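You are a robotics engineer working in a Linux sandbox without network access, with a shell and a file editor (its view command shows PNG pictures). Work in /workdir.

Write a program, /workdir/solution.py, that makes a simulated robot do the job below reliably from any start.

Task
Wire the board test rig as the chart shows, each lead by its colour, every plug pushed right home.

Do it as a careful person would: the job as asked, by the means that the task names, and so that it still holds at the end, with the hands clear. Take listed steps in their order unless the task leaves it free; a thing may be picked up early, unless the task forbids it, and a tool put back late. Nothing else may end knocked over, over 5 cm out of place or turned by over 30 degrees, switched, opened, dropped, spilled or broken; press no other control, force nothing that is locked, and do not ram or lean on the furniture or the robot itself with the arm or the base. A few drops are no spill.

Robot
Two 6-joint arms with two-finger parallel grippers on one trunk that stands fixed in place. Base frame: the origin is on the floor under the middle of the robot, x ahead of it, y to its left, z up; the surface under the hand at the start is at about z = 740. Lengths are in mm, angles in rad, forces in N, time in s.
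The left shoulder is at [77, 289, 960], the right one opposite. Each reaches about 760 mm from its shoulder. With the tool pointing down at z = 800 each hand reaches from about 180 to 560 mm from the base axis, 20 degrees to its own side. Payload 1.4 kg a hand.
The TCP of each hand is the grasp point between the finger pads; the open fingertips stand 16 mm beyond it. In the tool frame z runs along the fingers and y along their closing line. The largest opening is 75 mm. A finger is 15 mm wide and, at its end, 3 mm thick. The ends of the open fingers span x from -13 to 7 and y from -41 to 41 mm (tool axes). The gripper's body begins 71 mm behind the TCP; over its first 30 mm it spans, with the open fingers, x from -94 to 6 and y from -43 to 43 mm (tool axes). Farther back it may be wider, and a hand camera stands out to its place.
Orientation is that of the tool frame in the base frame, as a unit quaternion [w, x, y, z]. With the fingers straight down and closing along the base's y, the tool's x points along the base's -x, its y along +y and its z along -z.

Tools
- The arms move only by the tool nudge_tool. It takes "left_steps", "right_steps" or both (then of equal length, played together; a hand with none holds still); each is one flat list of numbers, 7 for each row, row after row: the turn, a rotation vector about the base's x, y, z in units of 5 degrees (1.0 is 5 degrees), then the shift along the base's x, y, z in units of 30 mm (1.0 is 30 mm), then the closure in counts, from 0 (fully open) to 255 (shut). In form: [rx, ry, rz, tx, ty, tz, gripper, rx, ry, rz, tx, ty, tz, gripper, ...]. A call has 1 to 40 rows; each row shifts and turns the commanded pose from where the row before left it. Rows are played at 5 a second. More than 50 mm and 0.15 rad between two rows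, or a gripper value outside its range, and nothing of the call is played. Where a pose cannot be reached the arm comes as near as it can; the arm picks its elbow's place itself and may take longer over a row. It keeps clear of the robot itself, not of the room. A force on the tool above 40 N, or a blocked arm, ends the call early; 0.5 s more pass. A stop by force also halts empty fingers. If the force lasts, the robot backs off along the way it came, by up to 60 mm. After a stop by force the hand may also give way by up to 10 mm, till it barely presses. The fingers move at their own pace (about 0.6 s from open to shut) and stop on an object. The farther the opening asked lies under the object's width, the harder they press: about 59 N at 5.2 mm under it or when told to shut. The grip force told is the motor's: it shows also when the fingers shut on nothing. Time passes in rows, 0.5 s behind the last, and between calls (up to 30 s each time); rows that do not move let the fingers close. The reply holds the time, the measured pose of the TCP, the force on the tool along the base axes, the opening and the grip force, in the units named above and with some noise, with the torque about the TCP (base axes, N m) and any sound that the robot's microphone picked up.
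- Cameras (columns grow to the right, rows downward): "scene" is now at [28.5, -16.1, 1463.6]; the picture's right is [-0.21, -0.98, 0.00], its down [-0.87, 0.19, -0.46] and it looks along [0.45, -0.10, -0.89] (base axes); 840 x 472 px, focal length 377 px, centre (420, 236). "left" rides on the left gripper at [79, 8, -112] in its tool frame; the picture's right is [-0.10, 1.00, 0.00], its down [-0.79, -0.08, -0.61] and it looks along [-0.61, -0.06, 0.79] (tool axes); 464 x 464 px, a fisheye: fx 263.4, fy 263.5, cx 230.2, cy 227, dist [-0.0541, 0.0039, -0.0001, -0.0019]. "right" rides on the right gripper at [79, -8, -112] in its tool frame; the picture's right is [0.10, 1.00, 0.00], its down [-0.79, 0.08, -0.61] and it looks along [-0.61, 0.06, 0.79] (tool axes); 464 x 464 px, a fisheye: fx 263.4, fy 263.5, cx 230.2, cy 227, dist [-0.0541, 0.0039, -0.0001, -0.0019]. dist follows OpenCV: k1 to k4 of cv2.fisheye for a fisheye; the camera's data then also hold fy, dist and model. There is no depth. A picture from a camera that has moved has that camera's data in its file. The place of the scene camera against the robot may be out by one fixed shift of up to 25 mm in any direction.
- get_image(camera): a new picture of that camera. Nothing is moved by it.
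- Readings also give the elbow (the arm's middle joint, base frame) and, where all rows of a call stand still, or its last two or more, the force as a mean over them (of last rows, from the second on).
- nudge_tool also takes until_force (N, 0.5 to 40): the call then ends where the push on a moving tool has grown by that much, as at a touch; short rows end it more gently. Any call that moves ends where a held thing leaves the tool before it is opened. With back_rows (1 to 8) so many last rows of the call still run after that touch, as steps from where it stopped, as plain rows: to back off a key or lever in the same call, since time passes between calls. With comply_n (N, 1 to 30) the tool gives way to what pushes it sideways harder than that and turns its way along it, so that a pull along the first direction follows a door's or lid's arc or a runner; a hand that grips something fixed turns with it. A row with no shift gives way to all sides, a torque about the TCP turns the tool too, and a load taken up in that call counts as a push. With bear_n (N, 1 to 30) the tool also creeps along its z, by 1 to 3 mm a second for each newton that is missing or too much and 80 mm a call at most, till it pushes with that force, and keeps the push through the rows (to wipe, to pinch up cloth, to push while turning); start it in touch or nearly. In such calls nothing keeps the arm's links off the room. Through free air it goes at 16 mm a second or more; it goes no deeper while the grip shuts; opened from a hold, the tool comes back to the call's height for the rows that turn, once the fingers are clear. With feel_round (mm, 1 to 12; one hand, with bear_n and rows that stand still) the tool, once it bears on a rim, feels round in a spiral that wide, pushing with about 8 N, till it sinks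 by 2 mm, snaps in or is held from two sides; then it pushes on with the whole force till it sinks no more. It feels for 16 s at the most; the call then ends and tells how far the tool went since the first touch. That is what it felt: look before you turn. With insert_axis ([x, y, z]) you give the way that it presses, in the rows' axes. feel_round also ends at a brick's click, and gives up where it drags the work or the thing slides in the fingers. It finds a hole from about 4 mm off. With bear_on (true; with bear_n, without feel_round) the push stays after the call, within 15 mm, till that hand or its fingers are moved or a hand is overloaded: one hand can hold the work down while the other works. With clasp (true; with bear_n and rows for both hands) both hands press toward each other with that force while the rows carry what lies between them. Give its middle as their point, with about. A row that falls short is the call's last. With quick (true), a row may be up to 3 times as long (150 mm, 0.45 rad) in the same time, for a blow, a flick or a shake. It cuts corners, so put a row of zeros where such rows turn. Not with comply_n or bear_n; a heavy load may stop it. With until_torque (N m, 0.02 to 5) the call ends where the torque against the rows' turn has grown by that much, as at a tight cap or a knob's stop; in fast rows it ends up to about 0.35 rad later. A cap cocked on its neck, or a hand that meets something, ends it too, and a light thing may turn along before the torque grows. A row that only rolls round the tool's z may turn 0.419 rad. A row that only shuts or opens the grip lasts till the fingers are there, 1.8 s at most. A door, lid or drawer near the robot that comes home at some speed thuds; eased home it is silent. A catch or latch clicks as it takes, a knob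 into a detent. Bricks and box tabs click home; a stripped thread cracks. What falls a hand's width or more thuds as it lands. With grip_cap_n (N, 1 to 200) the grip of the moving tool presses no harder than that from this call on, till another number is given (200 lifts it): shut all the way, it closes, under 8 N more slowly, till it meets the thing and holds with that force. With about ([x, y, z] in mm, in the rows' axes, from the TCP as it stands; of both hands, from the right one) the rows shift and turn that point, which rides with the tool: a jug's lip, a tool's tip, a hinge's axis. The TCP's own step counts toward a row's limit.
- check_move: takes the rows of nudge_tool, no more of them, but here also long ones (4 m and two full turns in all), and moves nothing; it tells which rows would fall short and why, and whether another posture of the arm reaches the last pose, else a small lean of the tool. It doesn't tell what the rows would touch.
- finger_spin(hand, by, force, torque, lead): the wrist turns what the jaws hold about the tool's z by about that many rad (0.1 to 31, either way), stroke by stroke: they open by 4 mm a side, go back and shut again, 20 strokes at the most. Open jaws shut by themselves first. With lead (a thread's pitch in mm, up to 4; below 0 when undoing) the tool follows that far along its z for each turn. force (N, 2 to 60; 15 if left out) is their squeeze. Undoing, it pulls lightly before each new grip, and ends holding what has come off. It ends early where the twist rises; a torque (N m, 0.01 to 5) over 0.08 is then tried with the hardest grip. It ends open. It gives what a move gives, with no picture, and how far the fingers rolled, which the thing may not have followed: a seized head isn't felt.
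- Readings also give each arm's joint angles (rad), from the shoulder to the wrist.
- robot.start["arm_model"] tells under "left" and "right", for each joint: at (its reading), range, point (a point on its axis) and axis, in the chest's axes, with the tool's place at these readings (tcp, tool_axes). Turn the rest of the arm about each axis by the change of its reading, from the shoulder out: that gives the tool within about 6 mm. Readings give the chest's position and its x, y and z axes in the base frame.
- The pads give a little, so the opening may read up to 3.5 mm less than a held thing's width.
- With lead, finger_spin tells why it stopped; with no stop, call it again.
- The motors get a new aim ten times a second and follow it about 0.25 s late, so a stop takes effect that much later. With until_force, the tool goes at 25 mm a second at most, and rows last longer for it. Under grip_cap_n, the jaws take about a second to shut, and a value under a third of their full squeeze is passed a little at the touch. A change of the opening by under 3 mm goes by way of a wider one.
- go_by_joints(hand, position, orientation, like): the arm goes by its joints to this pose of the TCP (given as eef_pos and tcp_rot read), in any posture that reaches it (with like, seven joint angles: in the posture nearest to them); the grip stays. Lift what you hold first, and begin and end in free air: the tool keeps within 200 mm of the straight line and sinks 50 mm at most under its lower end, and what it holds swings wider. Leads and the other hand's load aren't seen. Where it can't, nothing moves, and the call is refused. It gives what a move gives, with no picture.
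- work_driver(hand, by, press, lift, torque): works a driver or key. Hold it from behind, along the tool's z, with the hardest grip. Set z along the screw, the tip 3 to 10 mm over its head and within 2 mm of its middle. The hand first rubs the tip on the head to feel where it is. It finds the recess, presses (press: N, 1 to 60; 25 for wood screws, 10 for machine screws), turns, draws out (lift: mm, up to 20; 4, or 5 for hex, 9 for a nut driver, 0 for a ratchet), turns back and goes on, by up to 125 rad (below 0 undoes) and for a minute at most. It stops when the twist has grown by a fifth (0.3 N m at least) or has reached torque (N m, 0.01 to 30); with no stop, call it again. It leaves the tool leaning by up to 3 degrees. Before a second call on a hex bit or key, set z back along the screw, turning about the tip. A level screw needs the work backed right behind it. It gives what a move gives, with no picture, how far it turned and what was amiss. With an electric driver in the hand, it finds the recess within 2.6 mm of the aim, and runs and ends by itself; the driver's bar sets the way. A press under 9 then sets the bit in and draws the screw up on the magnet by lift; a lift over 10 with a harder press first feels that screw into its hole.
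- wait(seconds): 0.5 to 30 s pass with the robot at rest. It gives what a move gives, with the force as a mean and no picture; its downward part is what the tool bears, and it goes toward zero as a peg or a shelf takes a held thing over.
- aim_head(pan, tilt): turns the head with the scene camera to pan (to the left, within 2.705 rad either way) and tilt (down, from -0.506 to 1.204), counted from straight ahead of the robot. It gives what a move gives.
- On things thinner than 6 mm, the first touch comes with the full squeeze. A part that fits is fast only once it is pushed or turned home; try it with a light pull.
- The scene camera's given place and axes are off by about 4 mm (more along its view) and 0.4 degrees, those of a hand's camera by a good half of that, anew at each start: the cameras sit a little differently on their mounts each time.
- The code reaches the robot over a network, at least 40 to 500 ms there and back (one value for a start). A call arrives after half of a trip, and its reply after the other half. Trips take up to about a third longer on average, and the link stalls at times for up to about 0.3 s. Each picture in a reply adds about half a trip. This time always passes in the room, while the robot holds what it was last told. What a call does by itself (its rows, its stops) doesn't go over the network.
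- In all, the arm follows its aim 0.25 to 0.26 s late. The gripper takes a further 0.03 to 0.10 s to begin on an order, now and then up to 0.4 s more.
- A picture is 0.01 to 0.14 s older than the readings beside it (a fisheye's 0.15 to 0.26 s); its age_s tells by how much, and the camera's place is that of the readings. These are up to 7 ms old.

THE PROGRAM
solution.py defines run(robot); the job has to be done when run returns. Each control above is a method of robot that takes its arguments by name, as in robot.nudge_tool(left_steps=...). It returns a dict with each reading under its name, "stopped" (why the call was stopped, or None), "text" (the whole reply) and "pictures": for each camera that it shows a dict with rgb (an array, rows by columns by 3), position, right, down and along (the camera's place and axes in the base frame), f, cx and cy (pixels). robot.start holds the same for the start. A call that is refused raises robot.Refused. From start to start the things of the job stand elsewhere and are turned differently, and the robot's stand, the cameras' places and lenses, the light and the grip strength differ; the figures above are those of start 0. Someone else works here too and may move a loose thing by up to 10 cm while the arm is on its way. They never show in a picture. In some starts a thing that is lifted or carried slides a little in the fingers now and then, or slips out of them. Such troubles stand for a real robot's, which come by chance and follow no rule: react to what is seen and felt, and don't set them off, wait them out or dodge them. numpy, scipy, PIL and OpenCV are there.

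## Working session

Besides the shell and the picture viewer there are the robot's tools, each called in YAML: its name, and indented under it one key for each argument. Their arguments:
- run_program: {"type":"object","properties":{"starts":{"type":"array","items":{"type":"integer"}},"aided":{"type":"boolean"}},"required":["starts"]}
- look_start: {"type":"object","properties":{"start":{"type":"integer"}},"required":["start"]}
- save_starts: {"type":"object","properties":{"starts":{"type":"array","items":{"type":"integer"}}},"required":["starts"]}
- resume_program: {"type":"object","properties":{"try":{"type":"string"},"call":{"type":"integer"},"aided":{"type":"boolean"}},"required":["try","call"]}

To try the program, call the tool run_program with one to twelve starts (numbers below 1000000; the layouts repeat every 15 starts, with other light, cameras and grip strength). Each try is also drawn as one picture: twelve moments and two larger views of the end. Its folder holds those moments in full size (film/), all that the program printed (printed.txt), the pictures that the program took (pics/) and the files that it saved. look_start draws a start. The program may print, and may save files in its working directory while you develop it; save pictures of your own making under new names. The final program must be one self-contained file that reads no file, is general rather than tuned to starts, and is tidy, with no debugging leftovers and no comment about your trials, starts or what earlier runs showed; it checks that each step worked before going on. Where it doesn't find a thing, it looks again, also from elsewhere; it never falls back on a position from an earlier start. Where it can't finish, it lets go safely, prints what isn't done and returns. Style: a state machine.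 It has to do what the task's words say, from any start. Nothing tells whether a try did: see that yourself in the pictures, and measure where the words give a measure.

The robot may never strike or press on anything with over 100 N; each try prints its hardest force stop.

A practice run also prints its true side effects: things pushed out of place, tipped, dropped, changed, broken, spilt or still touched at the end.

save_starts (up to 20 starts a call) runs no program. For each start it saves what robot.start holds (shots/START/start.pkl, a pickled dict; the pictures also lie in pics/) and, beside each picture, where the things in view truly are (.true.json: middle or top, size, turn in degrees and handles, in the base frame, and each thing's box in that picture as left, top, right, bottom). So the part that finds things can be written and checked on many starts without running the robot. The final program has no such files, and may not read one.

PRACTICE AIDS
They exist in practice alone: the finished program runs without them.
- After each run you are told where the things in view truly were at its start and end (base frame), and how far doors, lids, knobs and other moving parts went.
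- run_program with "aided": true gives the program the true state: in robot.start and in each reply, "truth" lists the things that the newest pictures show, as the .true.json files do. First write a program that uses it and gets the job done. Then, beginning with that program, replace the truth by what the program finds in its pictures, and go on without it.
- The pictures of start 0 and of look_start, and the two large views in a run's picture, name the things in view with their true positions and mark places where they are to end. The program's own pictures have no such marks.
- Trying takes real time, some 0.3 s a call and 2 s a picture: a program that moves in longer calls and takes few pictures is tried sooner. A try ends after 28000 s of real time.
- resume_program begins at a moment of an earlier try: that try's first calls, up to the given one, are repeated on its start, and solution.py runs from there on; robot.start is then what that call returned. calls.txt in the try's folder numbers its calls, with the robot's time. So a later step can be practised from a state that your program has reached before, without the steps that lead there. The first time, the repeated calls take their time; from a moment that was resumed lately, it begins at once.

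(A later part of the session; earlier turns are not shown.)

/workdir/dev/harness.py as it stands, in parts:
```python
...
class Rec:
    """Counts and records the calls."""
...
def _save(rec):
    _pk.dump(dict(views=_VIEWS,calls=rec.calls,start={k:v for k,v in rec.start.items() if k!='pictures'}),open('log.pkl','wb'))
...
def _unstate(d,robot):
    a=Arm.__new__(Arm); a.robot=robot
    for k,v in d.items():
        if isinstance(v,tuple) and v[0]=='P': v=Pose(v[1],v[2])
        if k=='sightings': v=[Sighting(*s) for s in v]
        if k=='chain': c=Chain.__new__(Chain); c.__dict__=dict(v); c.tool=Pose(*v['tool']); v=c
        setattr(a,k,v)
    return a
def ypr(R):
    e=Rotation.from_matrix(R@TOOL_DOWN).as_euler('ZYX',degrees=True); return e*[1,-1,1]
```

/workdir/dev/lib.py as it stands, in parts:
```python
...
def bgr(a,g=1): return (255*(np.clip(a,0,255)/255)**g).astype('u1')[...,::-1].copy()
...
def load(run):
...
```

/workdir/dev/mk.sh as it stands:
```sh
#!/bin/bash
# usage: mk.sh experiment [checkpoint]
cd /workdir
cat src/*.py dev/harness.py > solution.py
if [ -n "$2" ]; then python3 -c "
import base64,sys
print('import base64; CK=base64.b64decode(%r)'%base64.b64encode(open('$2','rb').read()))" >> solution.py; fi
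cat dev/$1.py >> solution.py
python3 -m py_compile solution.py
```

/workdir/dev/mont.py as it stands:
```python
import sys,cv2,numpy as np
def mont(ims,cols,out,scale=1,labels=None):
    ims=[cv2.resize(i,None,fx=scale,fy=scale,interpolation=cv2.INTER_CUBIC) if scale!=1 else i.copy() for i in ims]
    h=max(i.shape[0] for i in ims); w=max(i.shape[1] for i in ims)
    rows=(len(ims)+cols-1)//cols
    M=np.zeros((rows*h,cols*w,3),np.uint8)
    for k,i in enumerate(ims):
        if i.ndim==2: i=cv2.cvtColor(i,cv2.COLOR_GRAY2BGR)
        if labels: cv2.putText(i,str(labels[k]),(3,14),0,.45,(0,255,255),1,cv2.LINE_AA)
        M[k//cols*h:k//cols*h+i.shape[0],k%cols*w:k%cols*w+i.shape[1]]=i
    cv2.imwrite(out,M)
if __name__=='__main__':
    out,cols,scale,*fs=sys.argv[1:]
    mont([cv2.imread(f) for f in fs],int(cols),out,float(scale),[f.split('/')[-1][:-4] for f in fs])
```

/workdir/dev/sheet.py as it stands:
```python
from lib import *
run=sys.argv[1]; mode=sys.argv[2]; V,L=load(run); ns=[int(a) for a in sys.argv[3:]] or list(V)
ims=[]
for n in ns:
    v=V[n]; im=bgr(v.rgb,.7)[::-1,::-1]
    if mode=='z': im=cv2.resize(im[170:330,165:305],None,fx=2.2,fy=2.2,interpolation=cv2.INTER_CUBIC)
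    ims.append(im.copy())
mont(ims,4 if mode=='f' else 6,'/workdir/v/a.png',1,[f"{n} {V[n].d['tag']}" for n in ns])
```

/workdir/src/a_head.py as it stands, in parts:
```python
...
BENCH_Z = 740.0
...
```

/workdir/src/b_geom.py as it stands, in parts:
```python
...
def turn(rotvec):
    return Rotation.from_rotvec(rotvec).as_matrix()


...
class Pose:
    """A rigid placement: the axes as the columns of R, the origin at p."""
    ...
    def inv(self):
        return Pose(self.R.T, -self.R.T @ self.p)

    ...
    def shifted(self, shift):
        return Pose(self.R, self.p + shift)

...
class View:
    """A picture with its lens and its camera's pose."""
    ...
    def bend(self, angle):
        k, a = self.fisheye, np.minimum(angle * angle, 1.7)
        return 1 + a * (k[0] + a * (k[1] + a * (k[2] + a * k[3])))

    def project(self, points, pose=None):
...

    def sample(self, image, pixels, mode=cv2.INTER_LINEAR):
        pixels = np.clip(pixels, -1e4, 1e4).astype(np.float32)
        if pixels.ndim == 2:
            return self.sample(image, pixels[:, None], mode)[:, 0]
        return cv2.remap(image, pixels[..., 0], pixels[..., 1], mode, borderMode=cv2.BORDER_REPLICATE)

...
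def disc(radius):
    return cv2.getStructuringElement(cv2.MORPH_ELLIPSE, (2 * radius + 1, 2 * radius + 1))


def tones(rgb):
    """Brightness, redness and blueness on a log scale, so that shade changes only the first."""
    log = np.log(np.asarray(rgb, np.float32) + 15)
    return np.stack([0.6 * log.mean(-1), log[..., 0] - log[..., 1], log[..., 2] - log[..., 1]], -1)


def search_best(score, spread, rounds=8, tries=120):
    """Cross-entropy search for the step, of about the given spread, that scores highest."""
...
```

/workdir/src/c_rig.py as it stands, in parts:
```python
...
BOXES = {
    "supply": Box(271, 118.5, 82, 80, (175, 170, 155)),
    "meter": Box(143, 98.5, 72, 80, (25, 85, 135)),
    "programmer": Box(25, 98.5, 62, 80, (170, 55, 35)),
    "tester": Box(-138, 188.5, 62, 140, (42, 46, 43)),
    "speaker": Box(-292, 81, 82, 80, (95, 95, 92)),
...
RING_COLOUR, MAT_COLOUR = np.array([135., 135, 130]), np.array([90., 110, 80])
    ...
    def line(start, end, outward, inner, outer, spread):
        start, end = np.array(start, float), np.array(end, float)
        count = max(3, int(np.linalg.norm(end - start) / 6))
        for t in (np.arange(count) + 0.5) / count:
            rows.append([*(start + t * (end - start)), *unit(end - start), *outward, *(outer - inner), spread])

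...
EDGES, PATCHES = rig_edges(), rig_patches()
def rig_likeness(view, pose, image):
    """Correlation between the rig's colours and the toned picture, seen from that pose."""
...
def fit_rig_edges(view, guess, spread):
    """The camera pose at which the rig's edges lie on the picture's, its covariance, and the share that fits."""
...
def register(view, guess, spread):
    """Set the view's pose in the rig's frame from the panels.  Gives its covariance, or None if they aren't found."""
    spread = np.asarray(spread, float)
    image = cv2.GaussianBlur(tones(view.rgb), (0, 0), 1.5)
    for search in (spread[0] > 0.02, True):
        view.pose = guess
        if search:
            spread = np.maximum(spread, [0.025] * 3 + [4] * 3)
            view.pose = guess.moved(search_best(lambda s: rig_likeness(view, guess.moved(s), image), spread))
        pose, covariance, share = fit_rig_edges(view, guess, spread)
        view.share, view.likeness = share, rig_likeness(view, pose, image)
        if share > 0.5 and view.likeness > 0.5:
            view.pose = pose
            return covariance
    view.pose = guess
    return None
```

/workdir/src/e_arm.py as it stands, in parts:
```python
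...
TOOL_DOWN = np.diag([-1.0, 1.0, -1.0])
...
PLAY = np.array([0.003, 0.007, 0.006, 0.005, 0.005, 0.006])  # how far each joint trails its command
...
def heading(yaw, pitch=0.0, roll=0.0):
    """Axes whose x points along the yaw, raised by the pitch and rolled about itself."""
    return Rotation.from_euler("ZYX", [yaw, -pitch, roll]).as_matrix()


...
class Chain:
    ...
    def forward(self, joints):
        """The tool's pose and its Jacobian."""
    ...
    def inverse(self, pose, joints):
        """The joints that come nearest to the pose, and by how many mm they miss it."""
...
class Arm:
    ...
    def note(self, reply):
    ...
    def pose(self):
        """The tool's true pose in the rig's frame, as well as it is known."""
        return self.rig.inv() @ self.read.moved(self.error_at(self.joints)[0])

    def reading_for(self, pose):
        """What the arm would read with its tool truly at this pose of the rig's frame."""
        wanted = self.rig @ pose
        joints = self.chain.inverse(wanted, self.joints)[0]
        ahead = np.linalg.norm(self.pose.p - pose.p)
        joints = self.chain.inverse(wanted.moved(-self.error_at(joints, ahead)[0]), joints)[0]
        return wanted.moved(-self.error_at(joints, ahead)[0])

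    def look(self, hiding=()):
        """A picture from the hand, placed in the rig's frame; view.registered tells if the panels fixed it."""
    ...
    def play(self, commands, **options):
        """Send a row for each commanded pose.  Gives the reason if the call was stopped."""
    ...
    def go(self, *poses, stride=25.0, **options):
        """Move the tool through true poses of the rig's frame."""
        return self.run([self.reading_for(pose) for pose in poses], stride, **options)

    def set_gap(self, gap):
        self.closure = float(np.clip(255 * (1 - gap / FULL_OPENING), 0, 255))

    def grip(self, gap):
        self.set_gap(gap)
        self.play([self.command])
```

View /workdir/v/a.png

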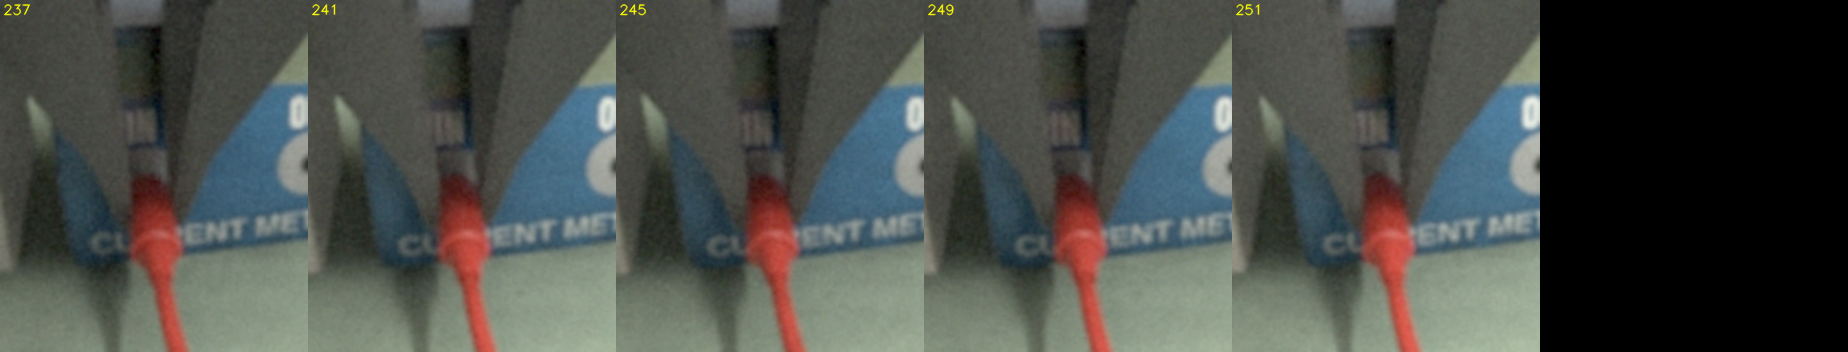

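View /workdir/runs/011_start0/film.png

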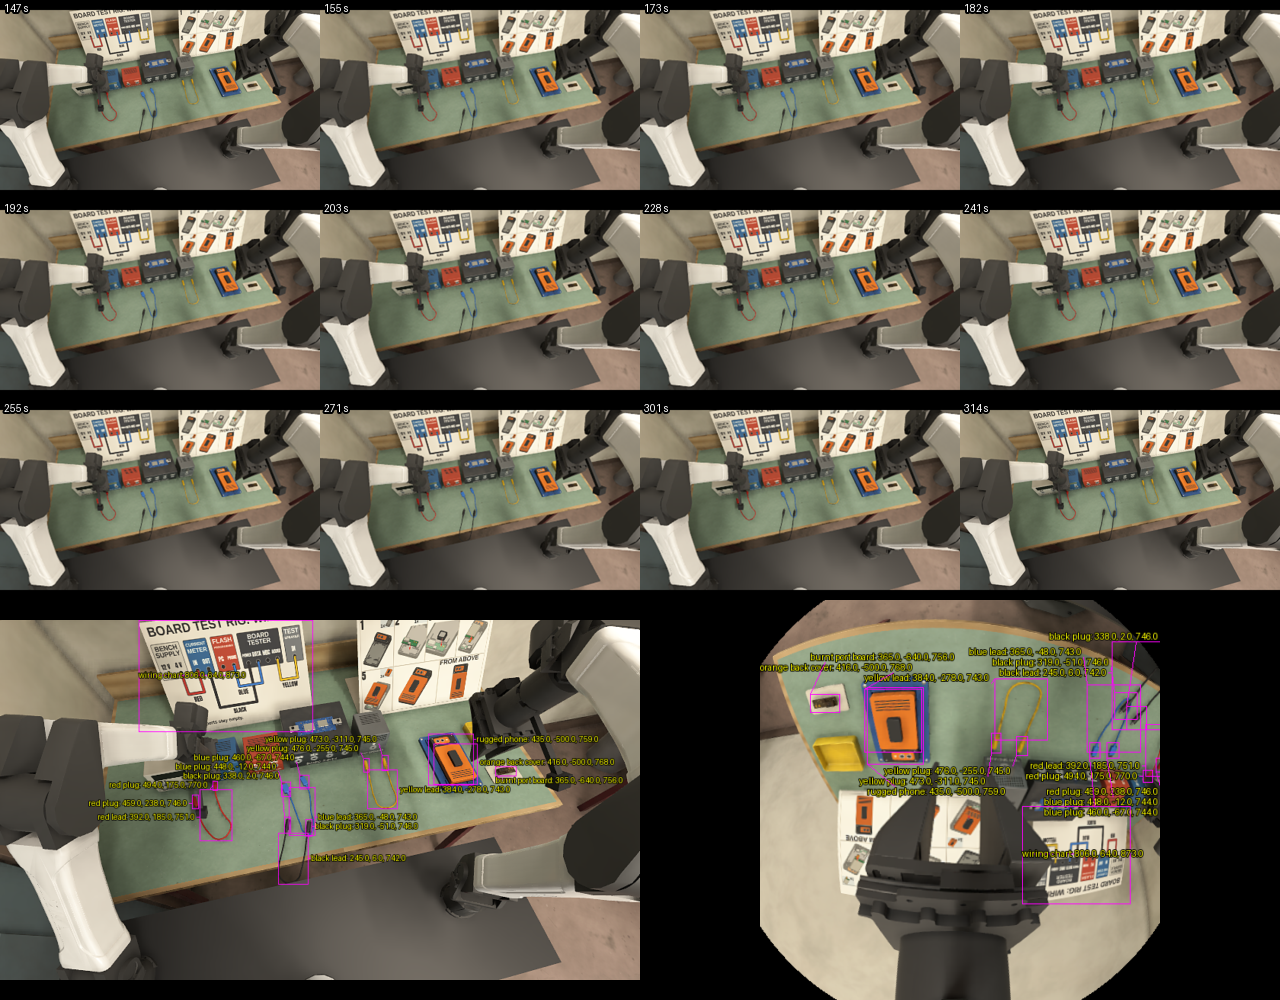

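```bash
cd /workdir && python3 - <<'E'
import pickle
a=pickle.load(open('runs/007_start0/ck106.pkl','rb')); b=pickle.load(open('runs/010_start0/ck234.pkl','rb'))
b[1]['right']=a[1]['right']; pickle.dump(b,open('dev/ckA.pkl','wb'))
E
cat > dev/e6.py <<'E'
def run(robot):
    n,S,hold,base=_pk.loads(CK)
    rec=Rec(robot,n); a=_unstate(S['left'],rec); b=_unstate(S['right'],rec); hold=Pose(*hold); base=Pose(*base)
    r=rec.wait(seconds=.5); a.note(r); b.note(r); b.command=b.read; b.sightings=[]
    tipf=hold@Pose(np.eye(3),[10,0,0])
    K=np.array([80,80,80,10,10,10.])*1000
    D=PLAY*[1,1,-1,1,1,1]
    def aim(pose,F,d=0):
        q=a.chain.inverse(pose,a.joints)[0]; p,J=a.chain.forward(q)
        r=(p@tipf).p-p.p
        return a.chain.forward(q+J.T@np.r_[np.cross(r,F),F]/K+d*D)[0]
    tip=lambda: (a.pose@tipf).p-[0,168,28]
    def extra(): return [l for l in a.reply['text'].split('\n') if not l.startswith(('left','right','chest','head','time','stops'))]
    try:
        b.set_gap(75)
        b.go(Pose(heading(.3,.4)@TOOL_DOWN,[-120,-150,150])); b.look()
        b.go(Pose(heading(1.2,.45)@TOOL_DOWN,[-50,0,70])); b.look()
        b.go(Pose(heading(1.3,.5)@TOOL_DOWN,[-40,55,45])); v=b.look(); print('side',v.n,v.registered,b.pose.p)
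        R0=a.read.R; p0=(a.read@tipf).p; F0=3
        for F in (6,9,9,14,20):
            x=(a.read@tipf).p[0]
            goal=Pose(R0,np.r_[x,p0[1:]]-R0@tipf.p)
            s=a.run([aim(goal,F*X)],30)
            v=a.look(); w=b.look(); print(F,v.n,w.n,tip(),ypr(a.pose.R),a.force,extra())
        a.run([a.read]); a.grip(30); w=b.look(); print('open',w.n)
        a.go(a.pose.shifted([-10,0,50]),stride=8); w=b.look(); print('off',w.n)
        a.go(a.pose.shifted([-40,0,0]),stride=8); a.grip(10); a.look()
        for y in (243+25,):
          for th in (27,33,39):
            for z in (45,):
                R=heading(0,np.radians(th))@TOOL_DOWN
                a.go(Pose(R,[-45,y,z+30]),Pose(R,[-40,y,z])); a.look()
                goal=a.reading_for(Pose(R,[-8,y,z]))
                a.play([aim(Pose(goal.R,goal.p-X*k),0*X,1.5*(-1)**k) for k in range(30,0,-2)]+[aim(goal,1*X)]); v=a.look()
                print(y,th,z,v.n,a.pose.p,ypr(a.pose.R),extra())
                a.go(Pose(R,[-45,y,z]))
    finally: _save(rec)
E
dev/mk.sh e6 dev/ckA.pkl
```

```text
(no output)
```

resume_program:
  try: "010_start0"
  call: 234

```text
start 0: the program ran to its end; ended at 345 s after 45 calls; force stops 0; side effects: none; picture: runs/012_start0/film.png
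truly, at the start (base frame, mm): red lead middle [344.0, 137.0, 743.0]; red plug middle [414.0, 200.0, 746.0], turned -66.0 degrees; red plug middle [437.0, 149.0, 746.0], turned -66.0 degrees; black lead middle [245.0, 6.0, 742.0]; black plug middle [338.0, 2.0, 746.0], turned -109.0 degrees; black plug middle [319.0, -51.0, 746.0], turned -110.0 degrees; blue lead middle [365.0, -48.0, 743.0]; blue plug middle [448.0, -12.0, 744.0], turned -77.0 degrees; blue plug middle [460.0, -67.0, 744.0], turned -77.0 degrees; yellow lead middle [384.0, -278.0, 743.0]; yellow plug middle [476.0, -255.0, 745.0], turned -93.0 degrees; yellow plug middle [473.0, -311.0, 745.0], turned -93.0 degrees; orange back cover middle [416.0, -500.0, 768.0], turned -90.0 degrees
truly, at the end (base frame, mm): red lead middle [393.0, 185.0, 751.0]; red plug middle [459.0, 238.0, 746.0], turned -79.0 degrees; red plug middle [496.0, 175.0, 770.0], turned -90.0 degrees; black lead middle [245.0, 6.0, 742.0]; black plug middle [338.0, 2.0, 746.0], turned -110.0 degrees; black plug middle [319.0, -51.0, 746.0], turned -110.0 degrees; blue lead middle [365.0, -48.0, 743.0]; blue plug middle [448.0, -12.0, 744.0], turned -77.0 degrees; blue plug middle [460.0, -67.0, 744.0], turned -77.0 degrees; wiring chart middle [806.0, 64.0, 873.0], turned -89.0 degrees
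side 241 True [-46.4   45.21  54.28]
6 243 244 [-0.09 -1.14  1.58] [-0.65 26.81  0.72] [-10.1   2.6  -4.1] []
9 246 247 [ 1.51 -1.14  1.54] [-0.6  27.24  0.76] [-10.1   2.1  -1.3] []
9 249 250 [ 1.39 -1.05  1.5 ] [-0.67 26.84  0.91] [-12.6   2.4  -0.9] []
14 252 253 [ 0.79 -1.11  1.57] [-0.72 26.32  0.93] [ 1.1 -1.9 -0.4] ['stopped in row 2 (left hand): the arm was blocked (hand on something outside); the commanded pose is now the measured one']
20 255 256 [ 1.97 -1.11  1.68] [-0.28 27.56  0.39] [-0.7 -0.9 -3.4] ['stopped in row 6 (left hand): the arm was blocked (hand on something outside); the commanded pose is now the measured one']
open 259
off 261
268 27 45 268 [-26.92 269.85  48.65] [-0.18 23.79  0.54] []
268 33 45 273 [-22.08 271.65  47.57] [-0.21 30.37  0.81] []
268 39 45 278 [-17.72 269.6   43.42] [ 0.07 37.44  0.38] []
```

```bash
cd /workdir/dev && python3 - <<'E'
from lib import *
V,L=load('012_start0')
ims=[bgr(V[241].rgb,.7)[::-1,::-1].copy()]
for n in (244,250,256,259,261):
    v=V[n]; yy,xx=np.mgrid[95:-5:-.2,-70:25:.2]
    P=np.stack([xx,0*xx+168,yy],-1)
    im=bgr(v.sample(v.rgb,v.project(P),cv2.INTER_CUBIC),.7)
    for x in (0,-10,-20): cv2.line(im,(int((x+70)*5),460),(int((x+70)*5),500),(0,255,255),1)
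    cv2.line(im,(400,int((95-28)*5)),(475,int((95-28)*5)),(0,255,255),1)
    ims.append(im)
mont(ims,3,'/workdir/v/a.png',1.2,[241,244,250,256,259,261])
E
```

```text
(no output)
```

View /workdir/v/a.png

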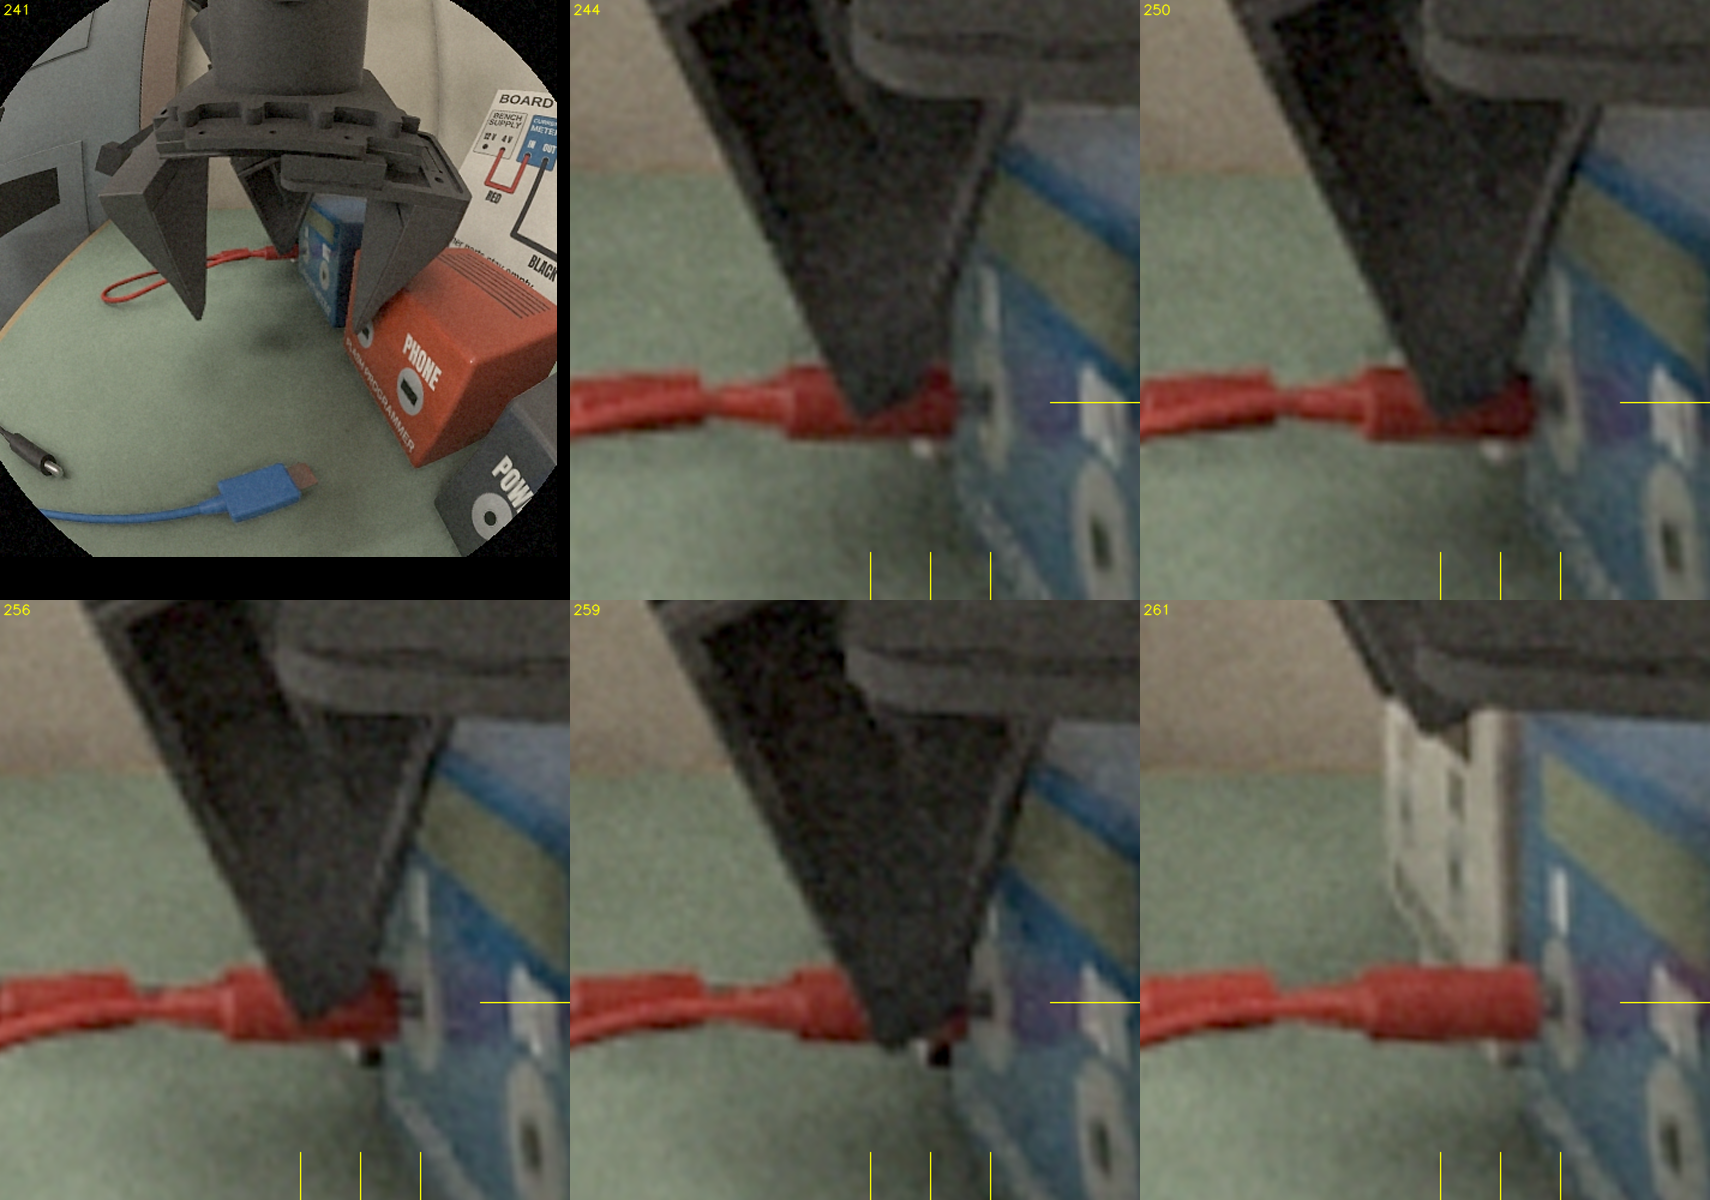

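```bash
cd /workdir && python3 - <<'E'
import re
s=open('src/b_geom.py').read()
s=s.replace('''    def sample(self, image''','''    def rays(self, pixels):
        flat = (np.asarray(pixels, float) - self.centre) / self.focal
        r = np.linalg.norm(flat, axis=-1, keepdims=True) + 1e-9
        angle = np.arctan(r) if self.fisheye is None else r
        for _ in range(0 if self.fisheye is None else 6):
            angle = r / self.bend(angle)
        return np.concatenate([flat * np.sin(angle) / r, np.cos(angle)], -1) @ self.pose.R.T

    def on_level(self, pixels, height):
        """Where the pixels' rays meet a level plane."""
        rays = self.rays(pixels)
        return self.pose.p + rays * (height - self.pose.p[2]) / np.minimum(rays[..., 2:], -1e-3)

    def sample(self, image''')
open('src/b_geom.py','w').write(s)
s=open('src/c_rig.py').read()
s=s.replace("view.likeness > 0.5","view.likeness > 0.3")
s+='''

def locate_rig(view):
    """The rig's pose in the base frame, from a picture of the head; sets the view's pose in the rig's frame."""
    image = cv2.GaussianBlur(tones(view.rgb), (0, 0), 1.0)
    red = cv2.morphologyEx((image[..., 1] > 0.55).astype(np.uint8), cv2.MORPH_OPEN, disc(3))
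    _, _, stats, centres = cv2.connectedComponentsWithStats(red)
    programmer = BOXES["programmer"]

    def placed(spot, step):
        R = turn(step[0] * Z)
        return Pose(R, spot + step[1:] - R @ [30, programmer.y, programmer.height - 10])

    def likeness(spot, step):
        return rig_likeness(view, placed(spot, step).inv() @ view.told, image)

    view.pose, tried = view.told, []
    for spot in view.on_level(centres[1:][stats[1:, cv2.CC_STAT_AREA] > 150], BENCH_Z + programmer.height - 10):
        for yaw in np.radians(np.arange(-100, 101, 8)):
            tried.append((likeness(spot, np.array([yaw, 0, 0, 0])), yaw, spot))
    for _, yaw, spot in sorted(tried, key=lambda entry: -entry[0])[:3]:
        first = np.array([yaw, 0, 0, 0])
        step = first + search_best(lambda s: likeness(spot, first + s), [0.08, 15, 15, 8], rounds=10)
        view.pose = guess = placed(spot, step).inv() @ view.told
        pose, _, view.share = fit_rig_edges(view, guess, np.array([0.007, 0.007, 0.02, 12, 12, 12]))
        view.likeness = rig_likeness(view, pose, image)
        if view.share > 0.3 and view.likeness > 0.5:
            view.pose, rig = pose, view.told @ pose.inv()
            return Pose(turn(np.arctan2(rig.R[1, 0], rig.R[0, 0]) * Z), [*rig.p[:2], BENCH_Z])
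    return None
'''
open('src/c_rig.py','w').write(s)
E
cd dev && cat > s1.py <<'E'
from lib import *
import time,json
def scene(n):
    L=pickle.load(open(f'/workdir/runs/004_start{n}/log.pkl','rb')); d=[e for e in L if 'pic' in e][-1]
    return View(d['pic']),d['reply']['truth']
if __name__=='__main__':
  ims=[]
  for n in range(1,13):
    v,T=scene(n); t=time.time(); r=locate_rig(v)
    ph=[o for o in T if 'phone' in str(o.get('name'))]
    print(n,None if r is None else (r.p,np.degrees(np.arctan2(r.R[1,0],r.R[0,0])).round(1),(v.told@v.pose.inv()).p[2].round(1)),round(v.share,2),round(v.likeness,2),round(time.time()-t,2))
    im=bgr(v.rgb); im=cv2.resize(im,None,fx=2,fy=2)
    px=v.project(EDGES[0])
    for p in px: cv2.circle(im,(int(2*p[0]+.5),int(2*p[1]+.5)),1,(0,255,255),-1)
    c=(2*px.mean(0)).astype(int); ims.append(im[max(0,c[1]-150):c[1]+200,max(0,c[0]-320):c[0]+320])
  print(T[:3])
  mont(ims,3,'/workdir/v/a.png')
E
python3 s1.py
```

```text
1 (array([512.05, -38.82, 740.  ]), np.float64(0.1), np.float64(758.1)) 0.96 0.85 0.38
2 (array([512.61, -40.42, 740.  ]), np.float64(-0.0), np.float64(758.9)) 0.96 0.85 0.38
3 (array([469.49,   4.01, 740.  ]), np.float64(0.1), np.float64(756.6)) 0.95 0.86 0.38
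4 (array([460.92, -50.2 , 740.  ]), np.float64(0.1), np.float64(757.1)) 0.93 0.86 0.38
5 (array([520.87, -39.58, 740.  ]), np.float64(-0.4), np.float64(757.4)) 0.92 0.86 0.38
6 (array([516.9 ,  60.04, 740.  ]), np.float64(-0.3), np.float64(747.9)) 0.92 0.85 0.38
7 (array([461.27, 334.6 , 740.  ]), np.float64(45.3), np.float64(763.6)) 0.89 0.81 0.38
8 (array([465.35,  10.  , 740.  ]), np.float64(0.1), np.float64(762.2)) 0.95 0.86 0.38
9 (array([519.75, -45.51, 740.  ]), np.float64(-0.1), np.float64(759.1)) 0.96 0.85 0.38
10 (array([515.25,  62.33, 740.  ]), np.float64(-0.0), np.float64(751.0)) 0.93 0.87 0.38
11 (array([517.71,  65.47, 740.  ]), np.float64(0.5), np.float64(762.6)) 0.93 0.84 0.37
12 (array([516.49,  11.11, 740.  ]), np.float64(-0.2), np.float64(749.9)) 0.89 0.85 0.37
[{'name': 'red lead', 'centre': [342.0, 159.0, 743.0], 'corners': [[405.0, 121.0, 746.0], [413.0, 177.0, 746.0], [296.0, 184.0, 742.0], [290.0, 143.0, 742.0]], 'top_z': 746.0}, {'name': 'red plug', 'centre': [435.0, 173.0, 746.0], 'size': [12.0, 12.0, 48.0], 'yaw': -99.0, 'tilt': 90, 'foot_top_z': [740.0, 752.0]}, {'name': 'red plug', 'centre': [426.0, 118.0, 746.0], 'size': [12.0, 12.0, 48.0], 'yaw': -99.0, 'tilt': 90, 'foot_top_z': [740.0, 752.0]}]
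```

View /workdir/v/a.png

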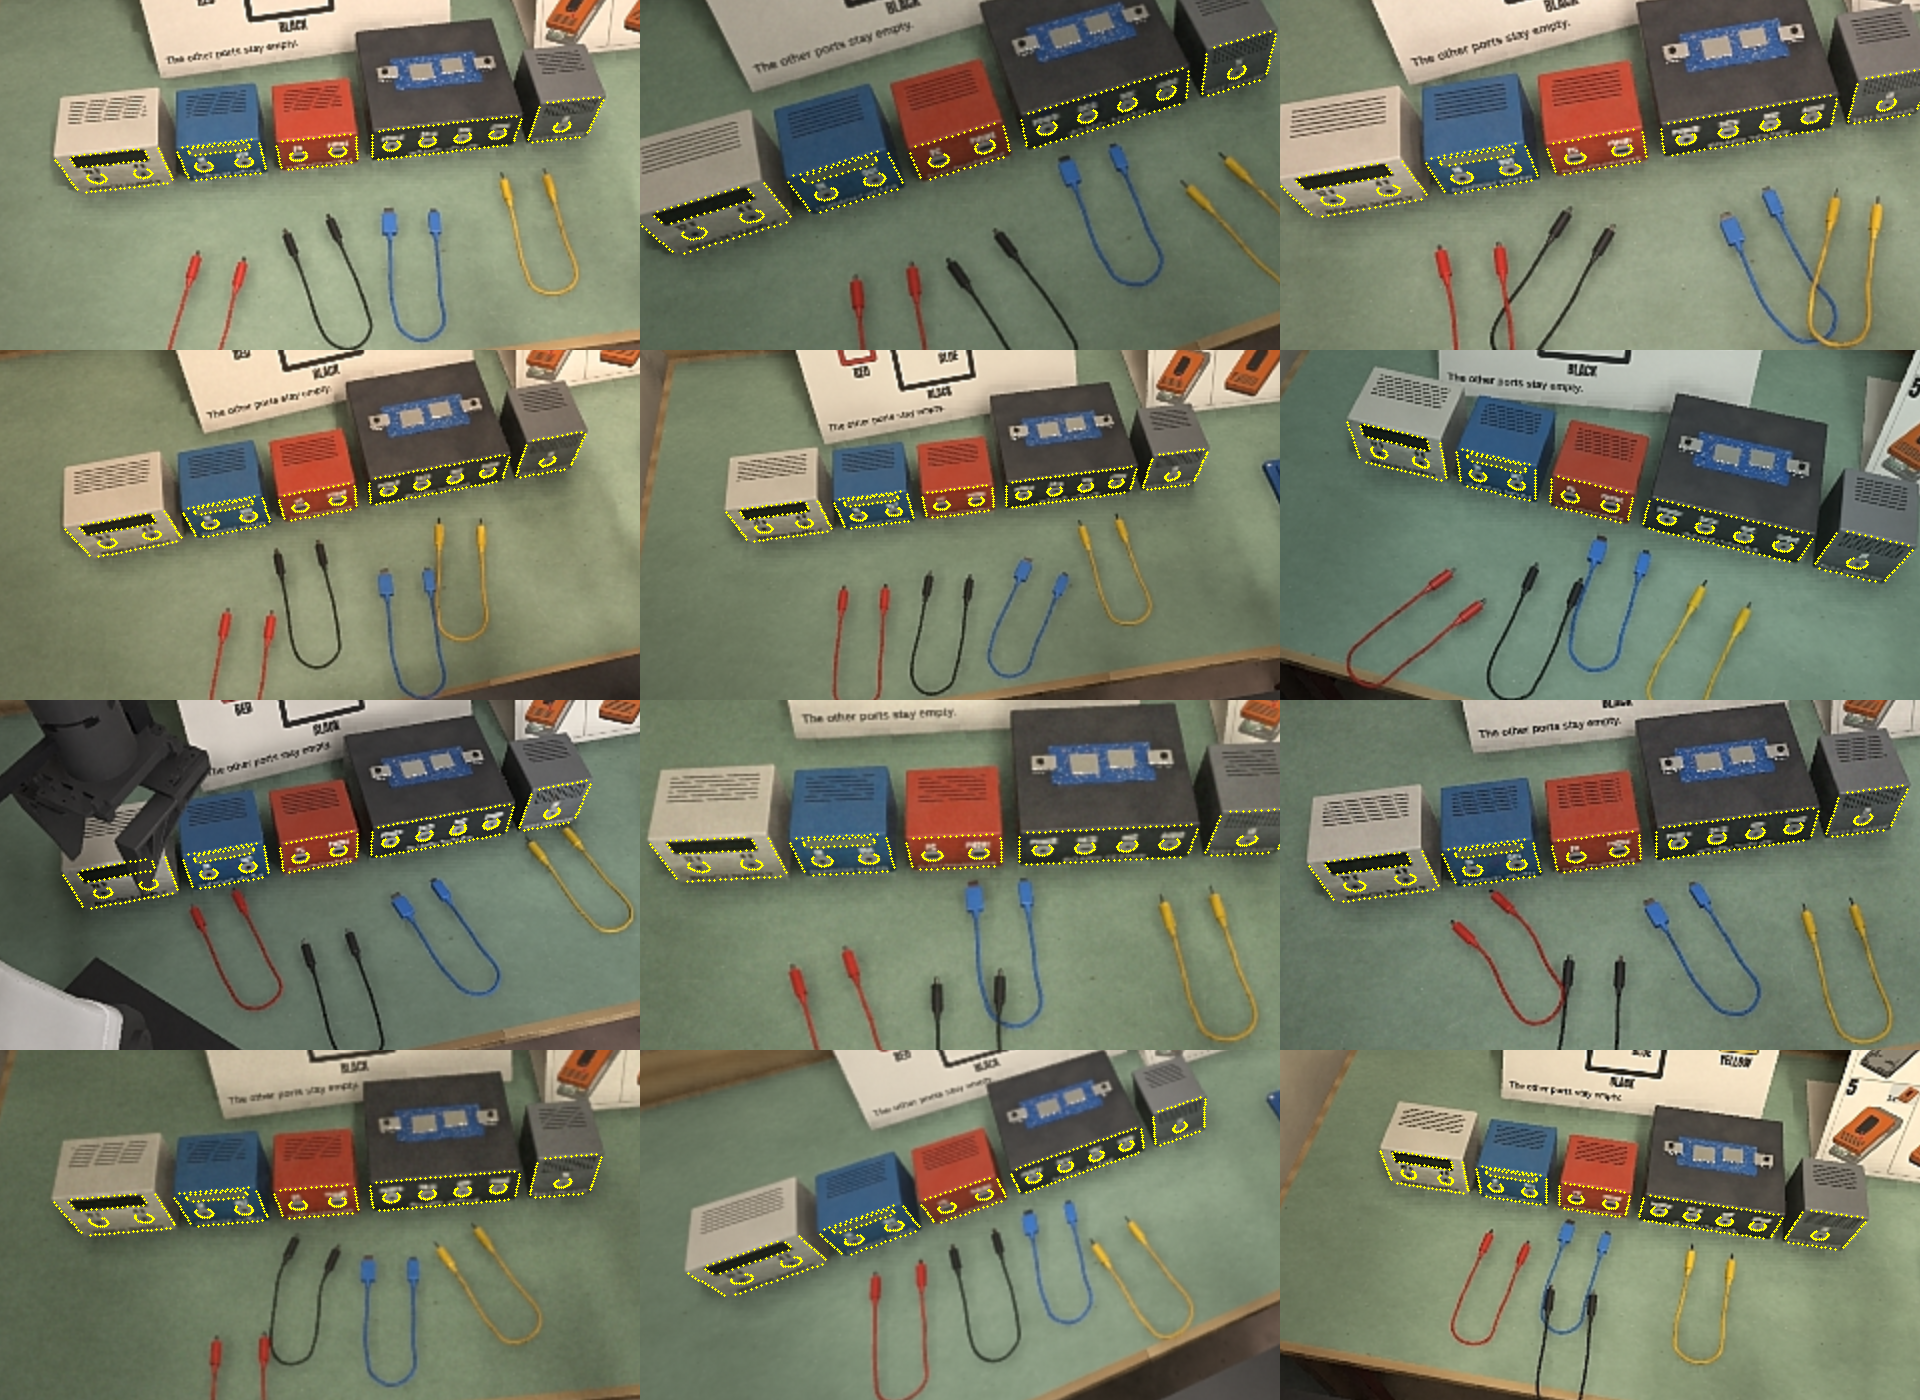

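```bash
cd /workdir/dev && cat > s2.py <<'E'
from s1 import *
out={}
for n in range(1,13):
    v,T=scene(n); r=locate_rig(v)
    ph=np.array([o for o in T if o['name']=='orange back cover'][0]['centre']) if n!=7 else None
    out[n]=(v.pose.R,v.pose.p,r.R,r.p)
    xx,yy=np.mgrid[-150:-10:7,-330:330:9]; mat=np.median(v.sample(v.rgb,v.project(np.stack([xx,yy,0*xx],-1))).reshape(-1,3),0)
    s=f'{n} mat {mat.round()} '
    for col in ('red','black','blue','yellow'):
        o=[o for o in T if o['name']==col+' plug'][0]
        p=r.inv()(o['centre']); px=v.project(p[None])[0]
        patch=v.rgb[int(px[1])-7:int(px[1])+8,int(px[0])-7:int(px[0])+8].reshape(-1,3)
        t=tones(patch); d=np.linalg.norm((t-tones(mat))*[2,1,1],axis=1); c=patch[np.argsort(-d)[:14]].mean(0)
        s+=f' {col} {(c/mat*MAT_COLOUR).round()}'
    print(s)
pickle.dump(out,open('scenes.pkl','wb'))
E
python3 s2.py; python3 sheet.py 007_start0 f 3 5 7 32 61 63 65 91
```

```text
1 mat [151. 162. 132.]  red [105.  38.  25.] black [18. 21. 12.] blue [34. 55. 66.] yellow [112. 101.  26.]
2 mat [ 99. 112.  93.]  red [114.  35.  23.] black [18. 21. 14.] blue [28. 45. 52.] yellow [112.  98.  23.]
3 mat [139. 147. 123.]  red [100.  33.  21.] black [16. 19. 10.] blue [24. 48. 63.] yellow [122. 108.  23.]
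4 mat [138. 142. 111.]  red [103.  37.  23.] black [19. 21. 10.] blue [34. 64. 87.] yellow [104.  93.  22.]
5 mat [119. 130. 104.]  red [99. 36. 22.] black [19. 23. 12.] blue [33. 64. 89.] yellow [116. 105.  30.]
6 mat [111. 137. 120.]  red [76. 25. 16.] black [ 6. 12.  7.] blue [22. 40. 50.] yellow [131. 116.  27.]
7 mat [ 99. 112.  98.]  red [90. 28. 18.] black [13. 17. 10.] blue [20. 47. 63.] yellow [133. 118.  28.]
8 mat [125. 140. 113.]  red [111.  35.  23.] black [22. 26. 16.] blue [ 38.  73. 102.] yellow [144. 125.  29.]
9 mat [115. 130. 112.]  red [82. 25. 15.] black [9. 8. 4.] blue [13. 38. 54.] yellow [123. 106.  22.]
10 mat [109. 121.  96.]  red [118.  42.  29.] black [28. 32. 22.] blue [ 42.  82. 116.] yellow [166. 145.  42.]
11 mat [130. 145. 122.]  red [106.  38.  26.] black [25. 29. 21.] blue [39. 71. 91.] yellow [155. 139.  42.]
12 mat [140. 152. 120.]  red [76. 26. 12.] black [ 9. 13. 13.] blue [27. 44. 52.] yellow [93. 85. 18.]
```

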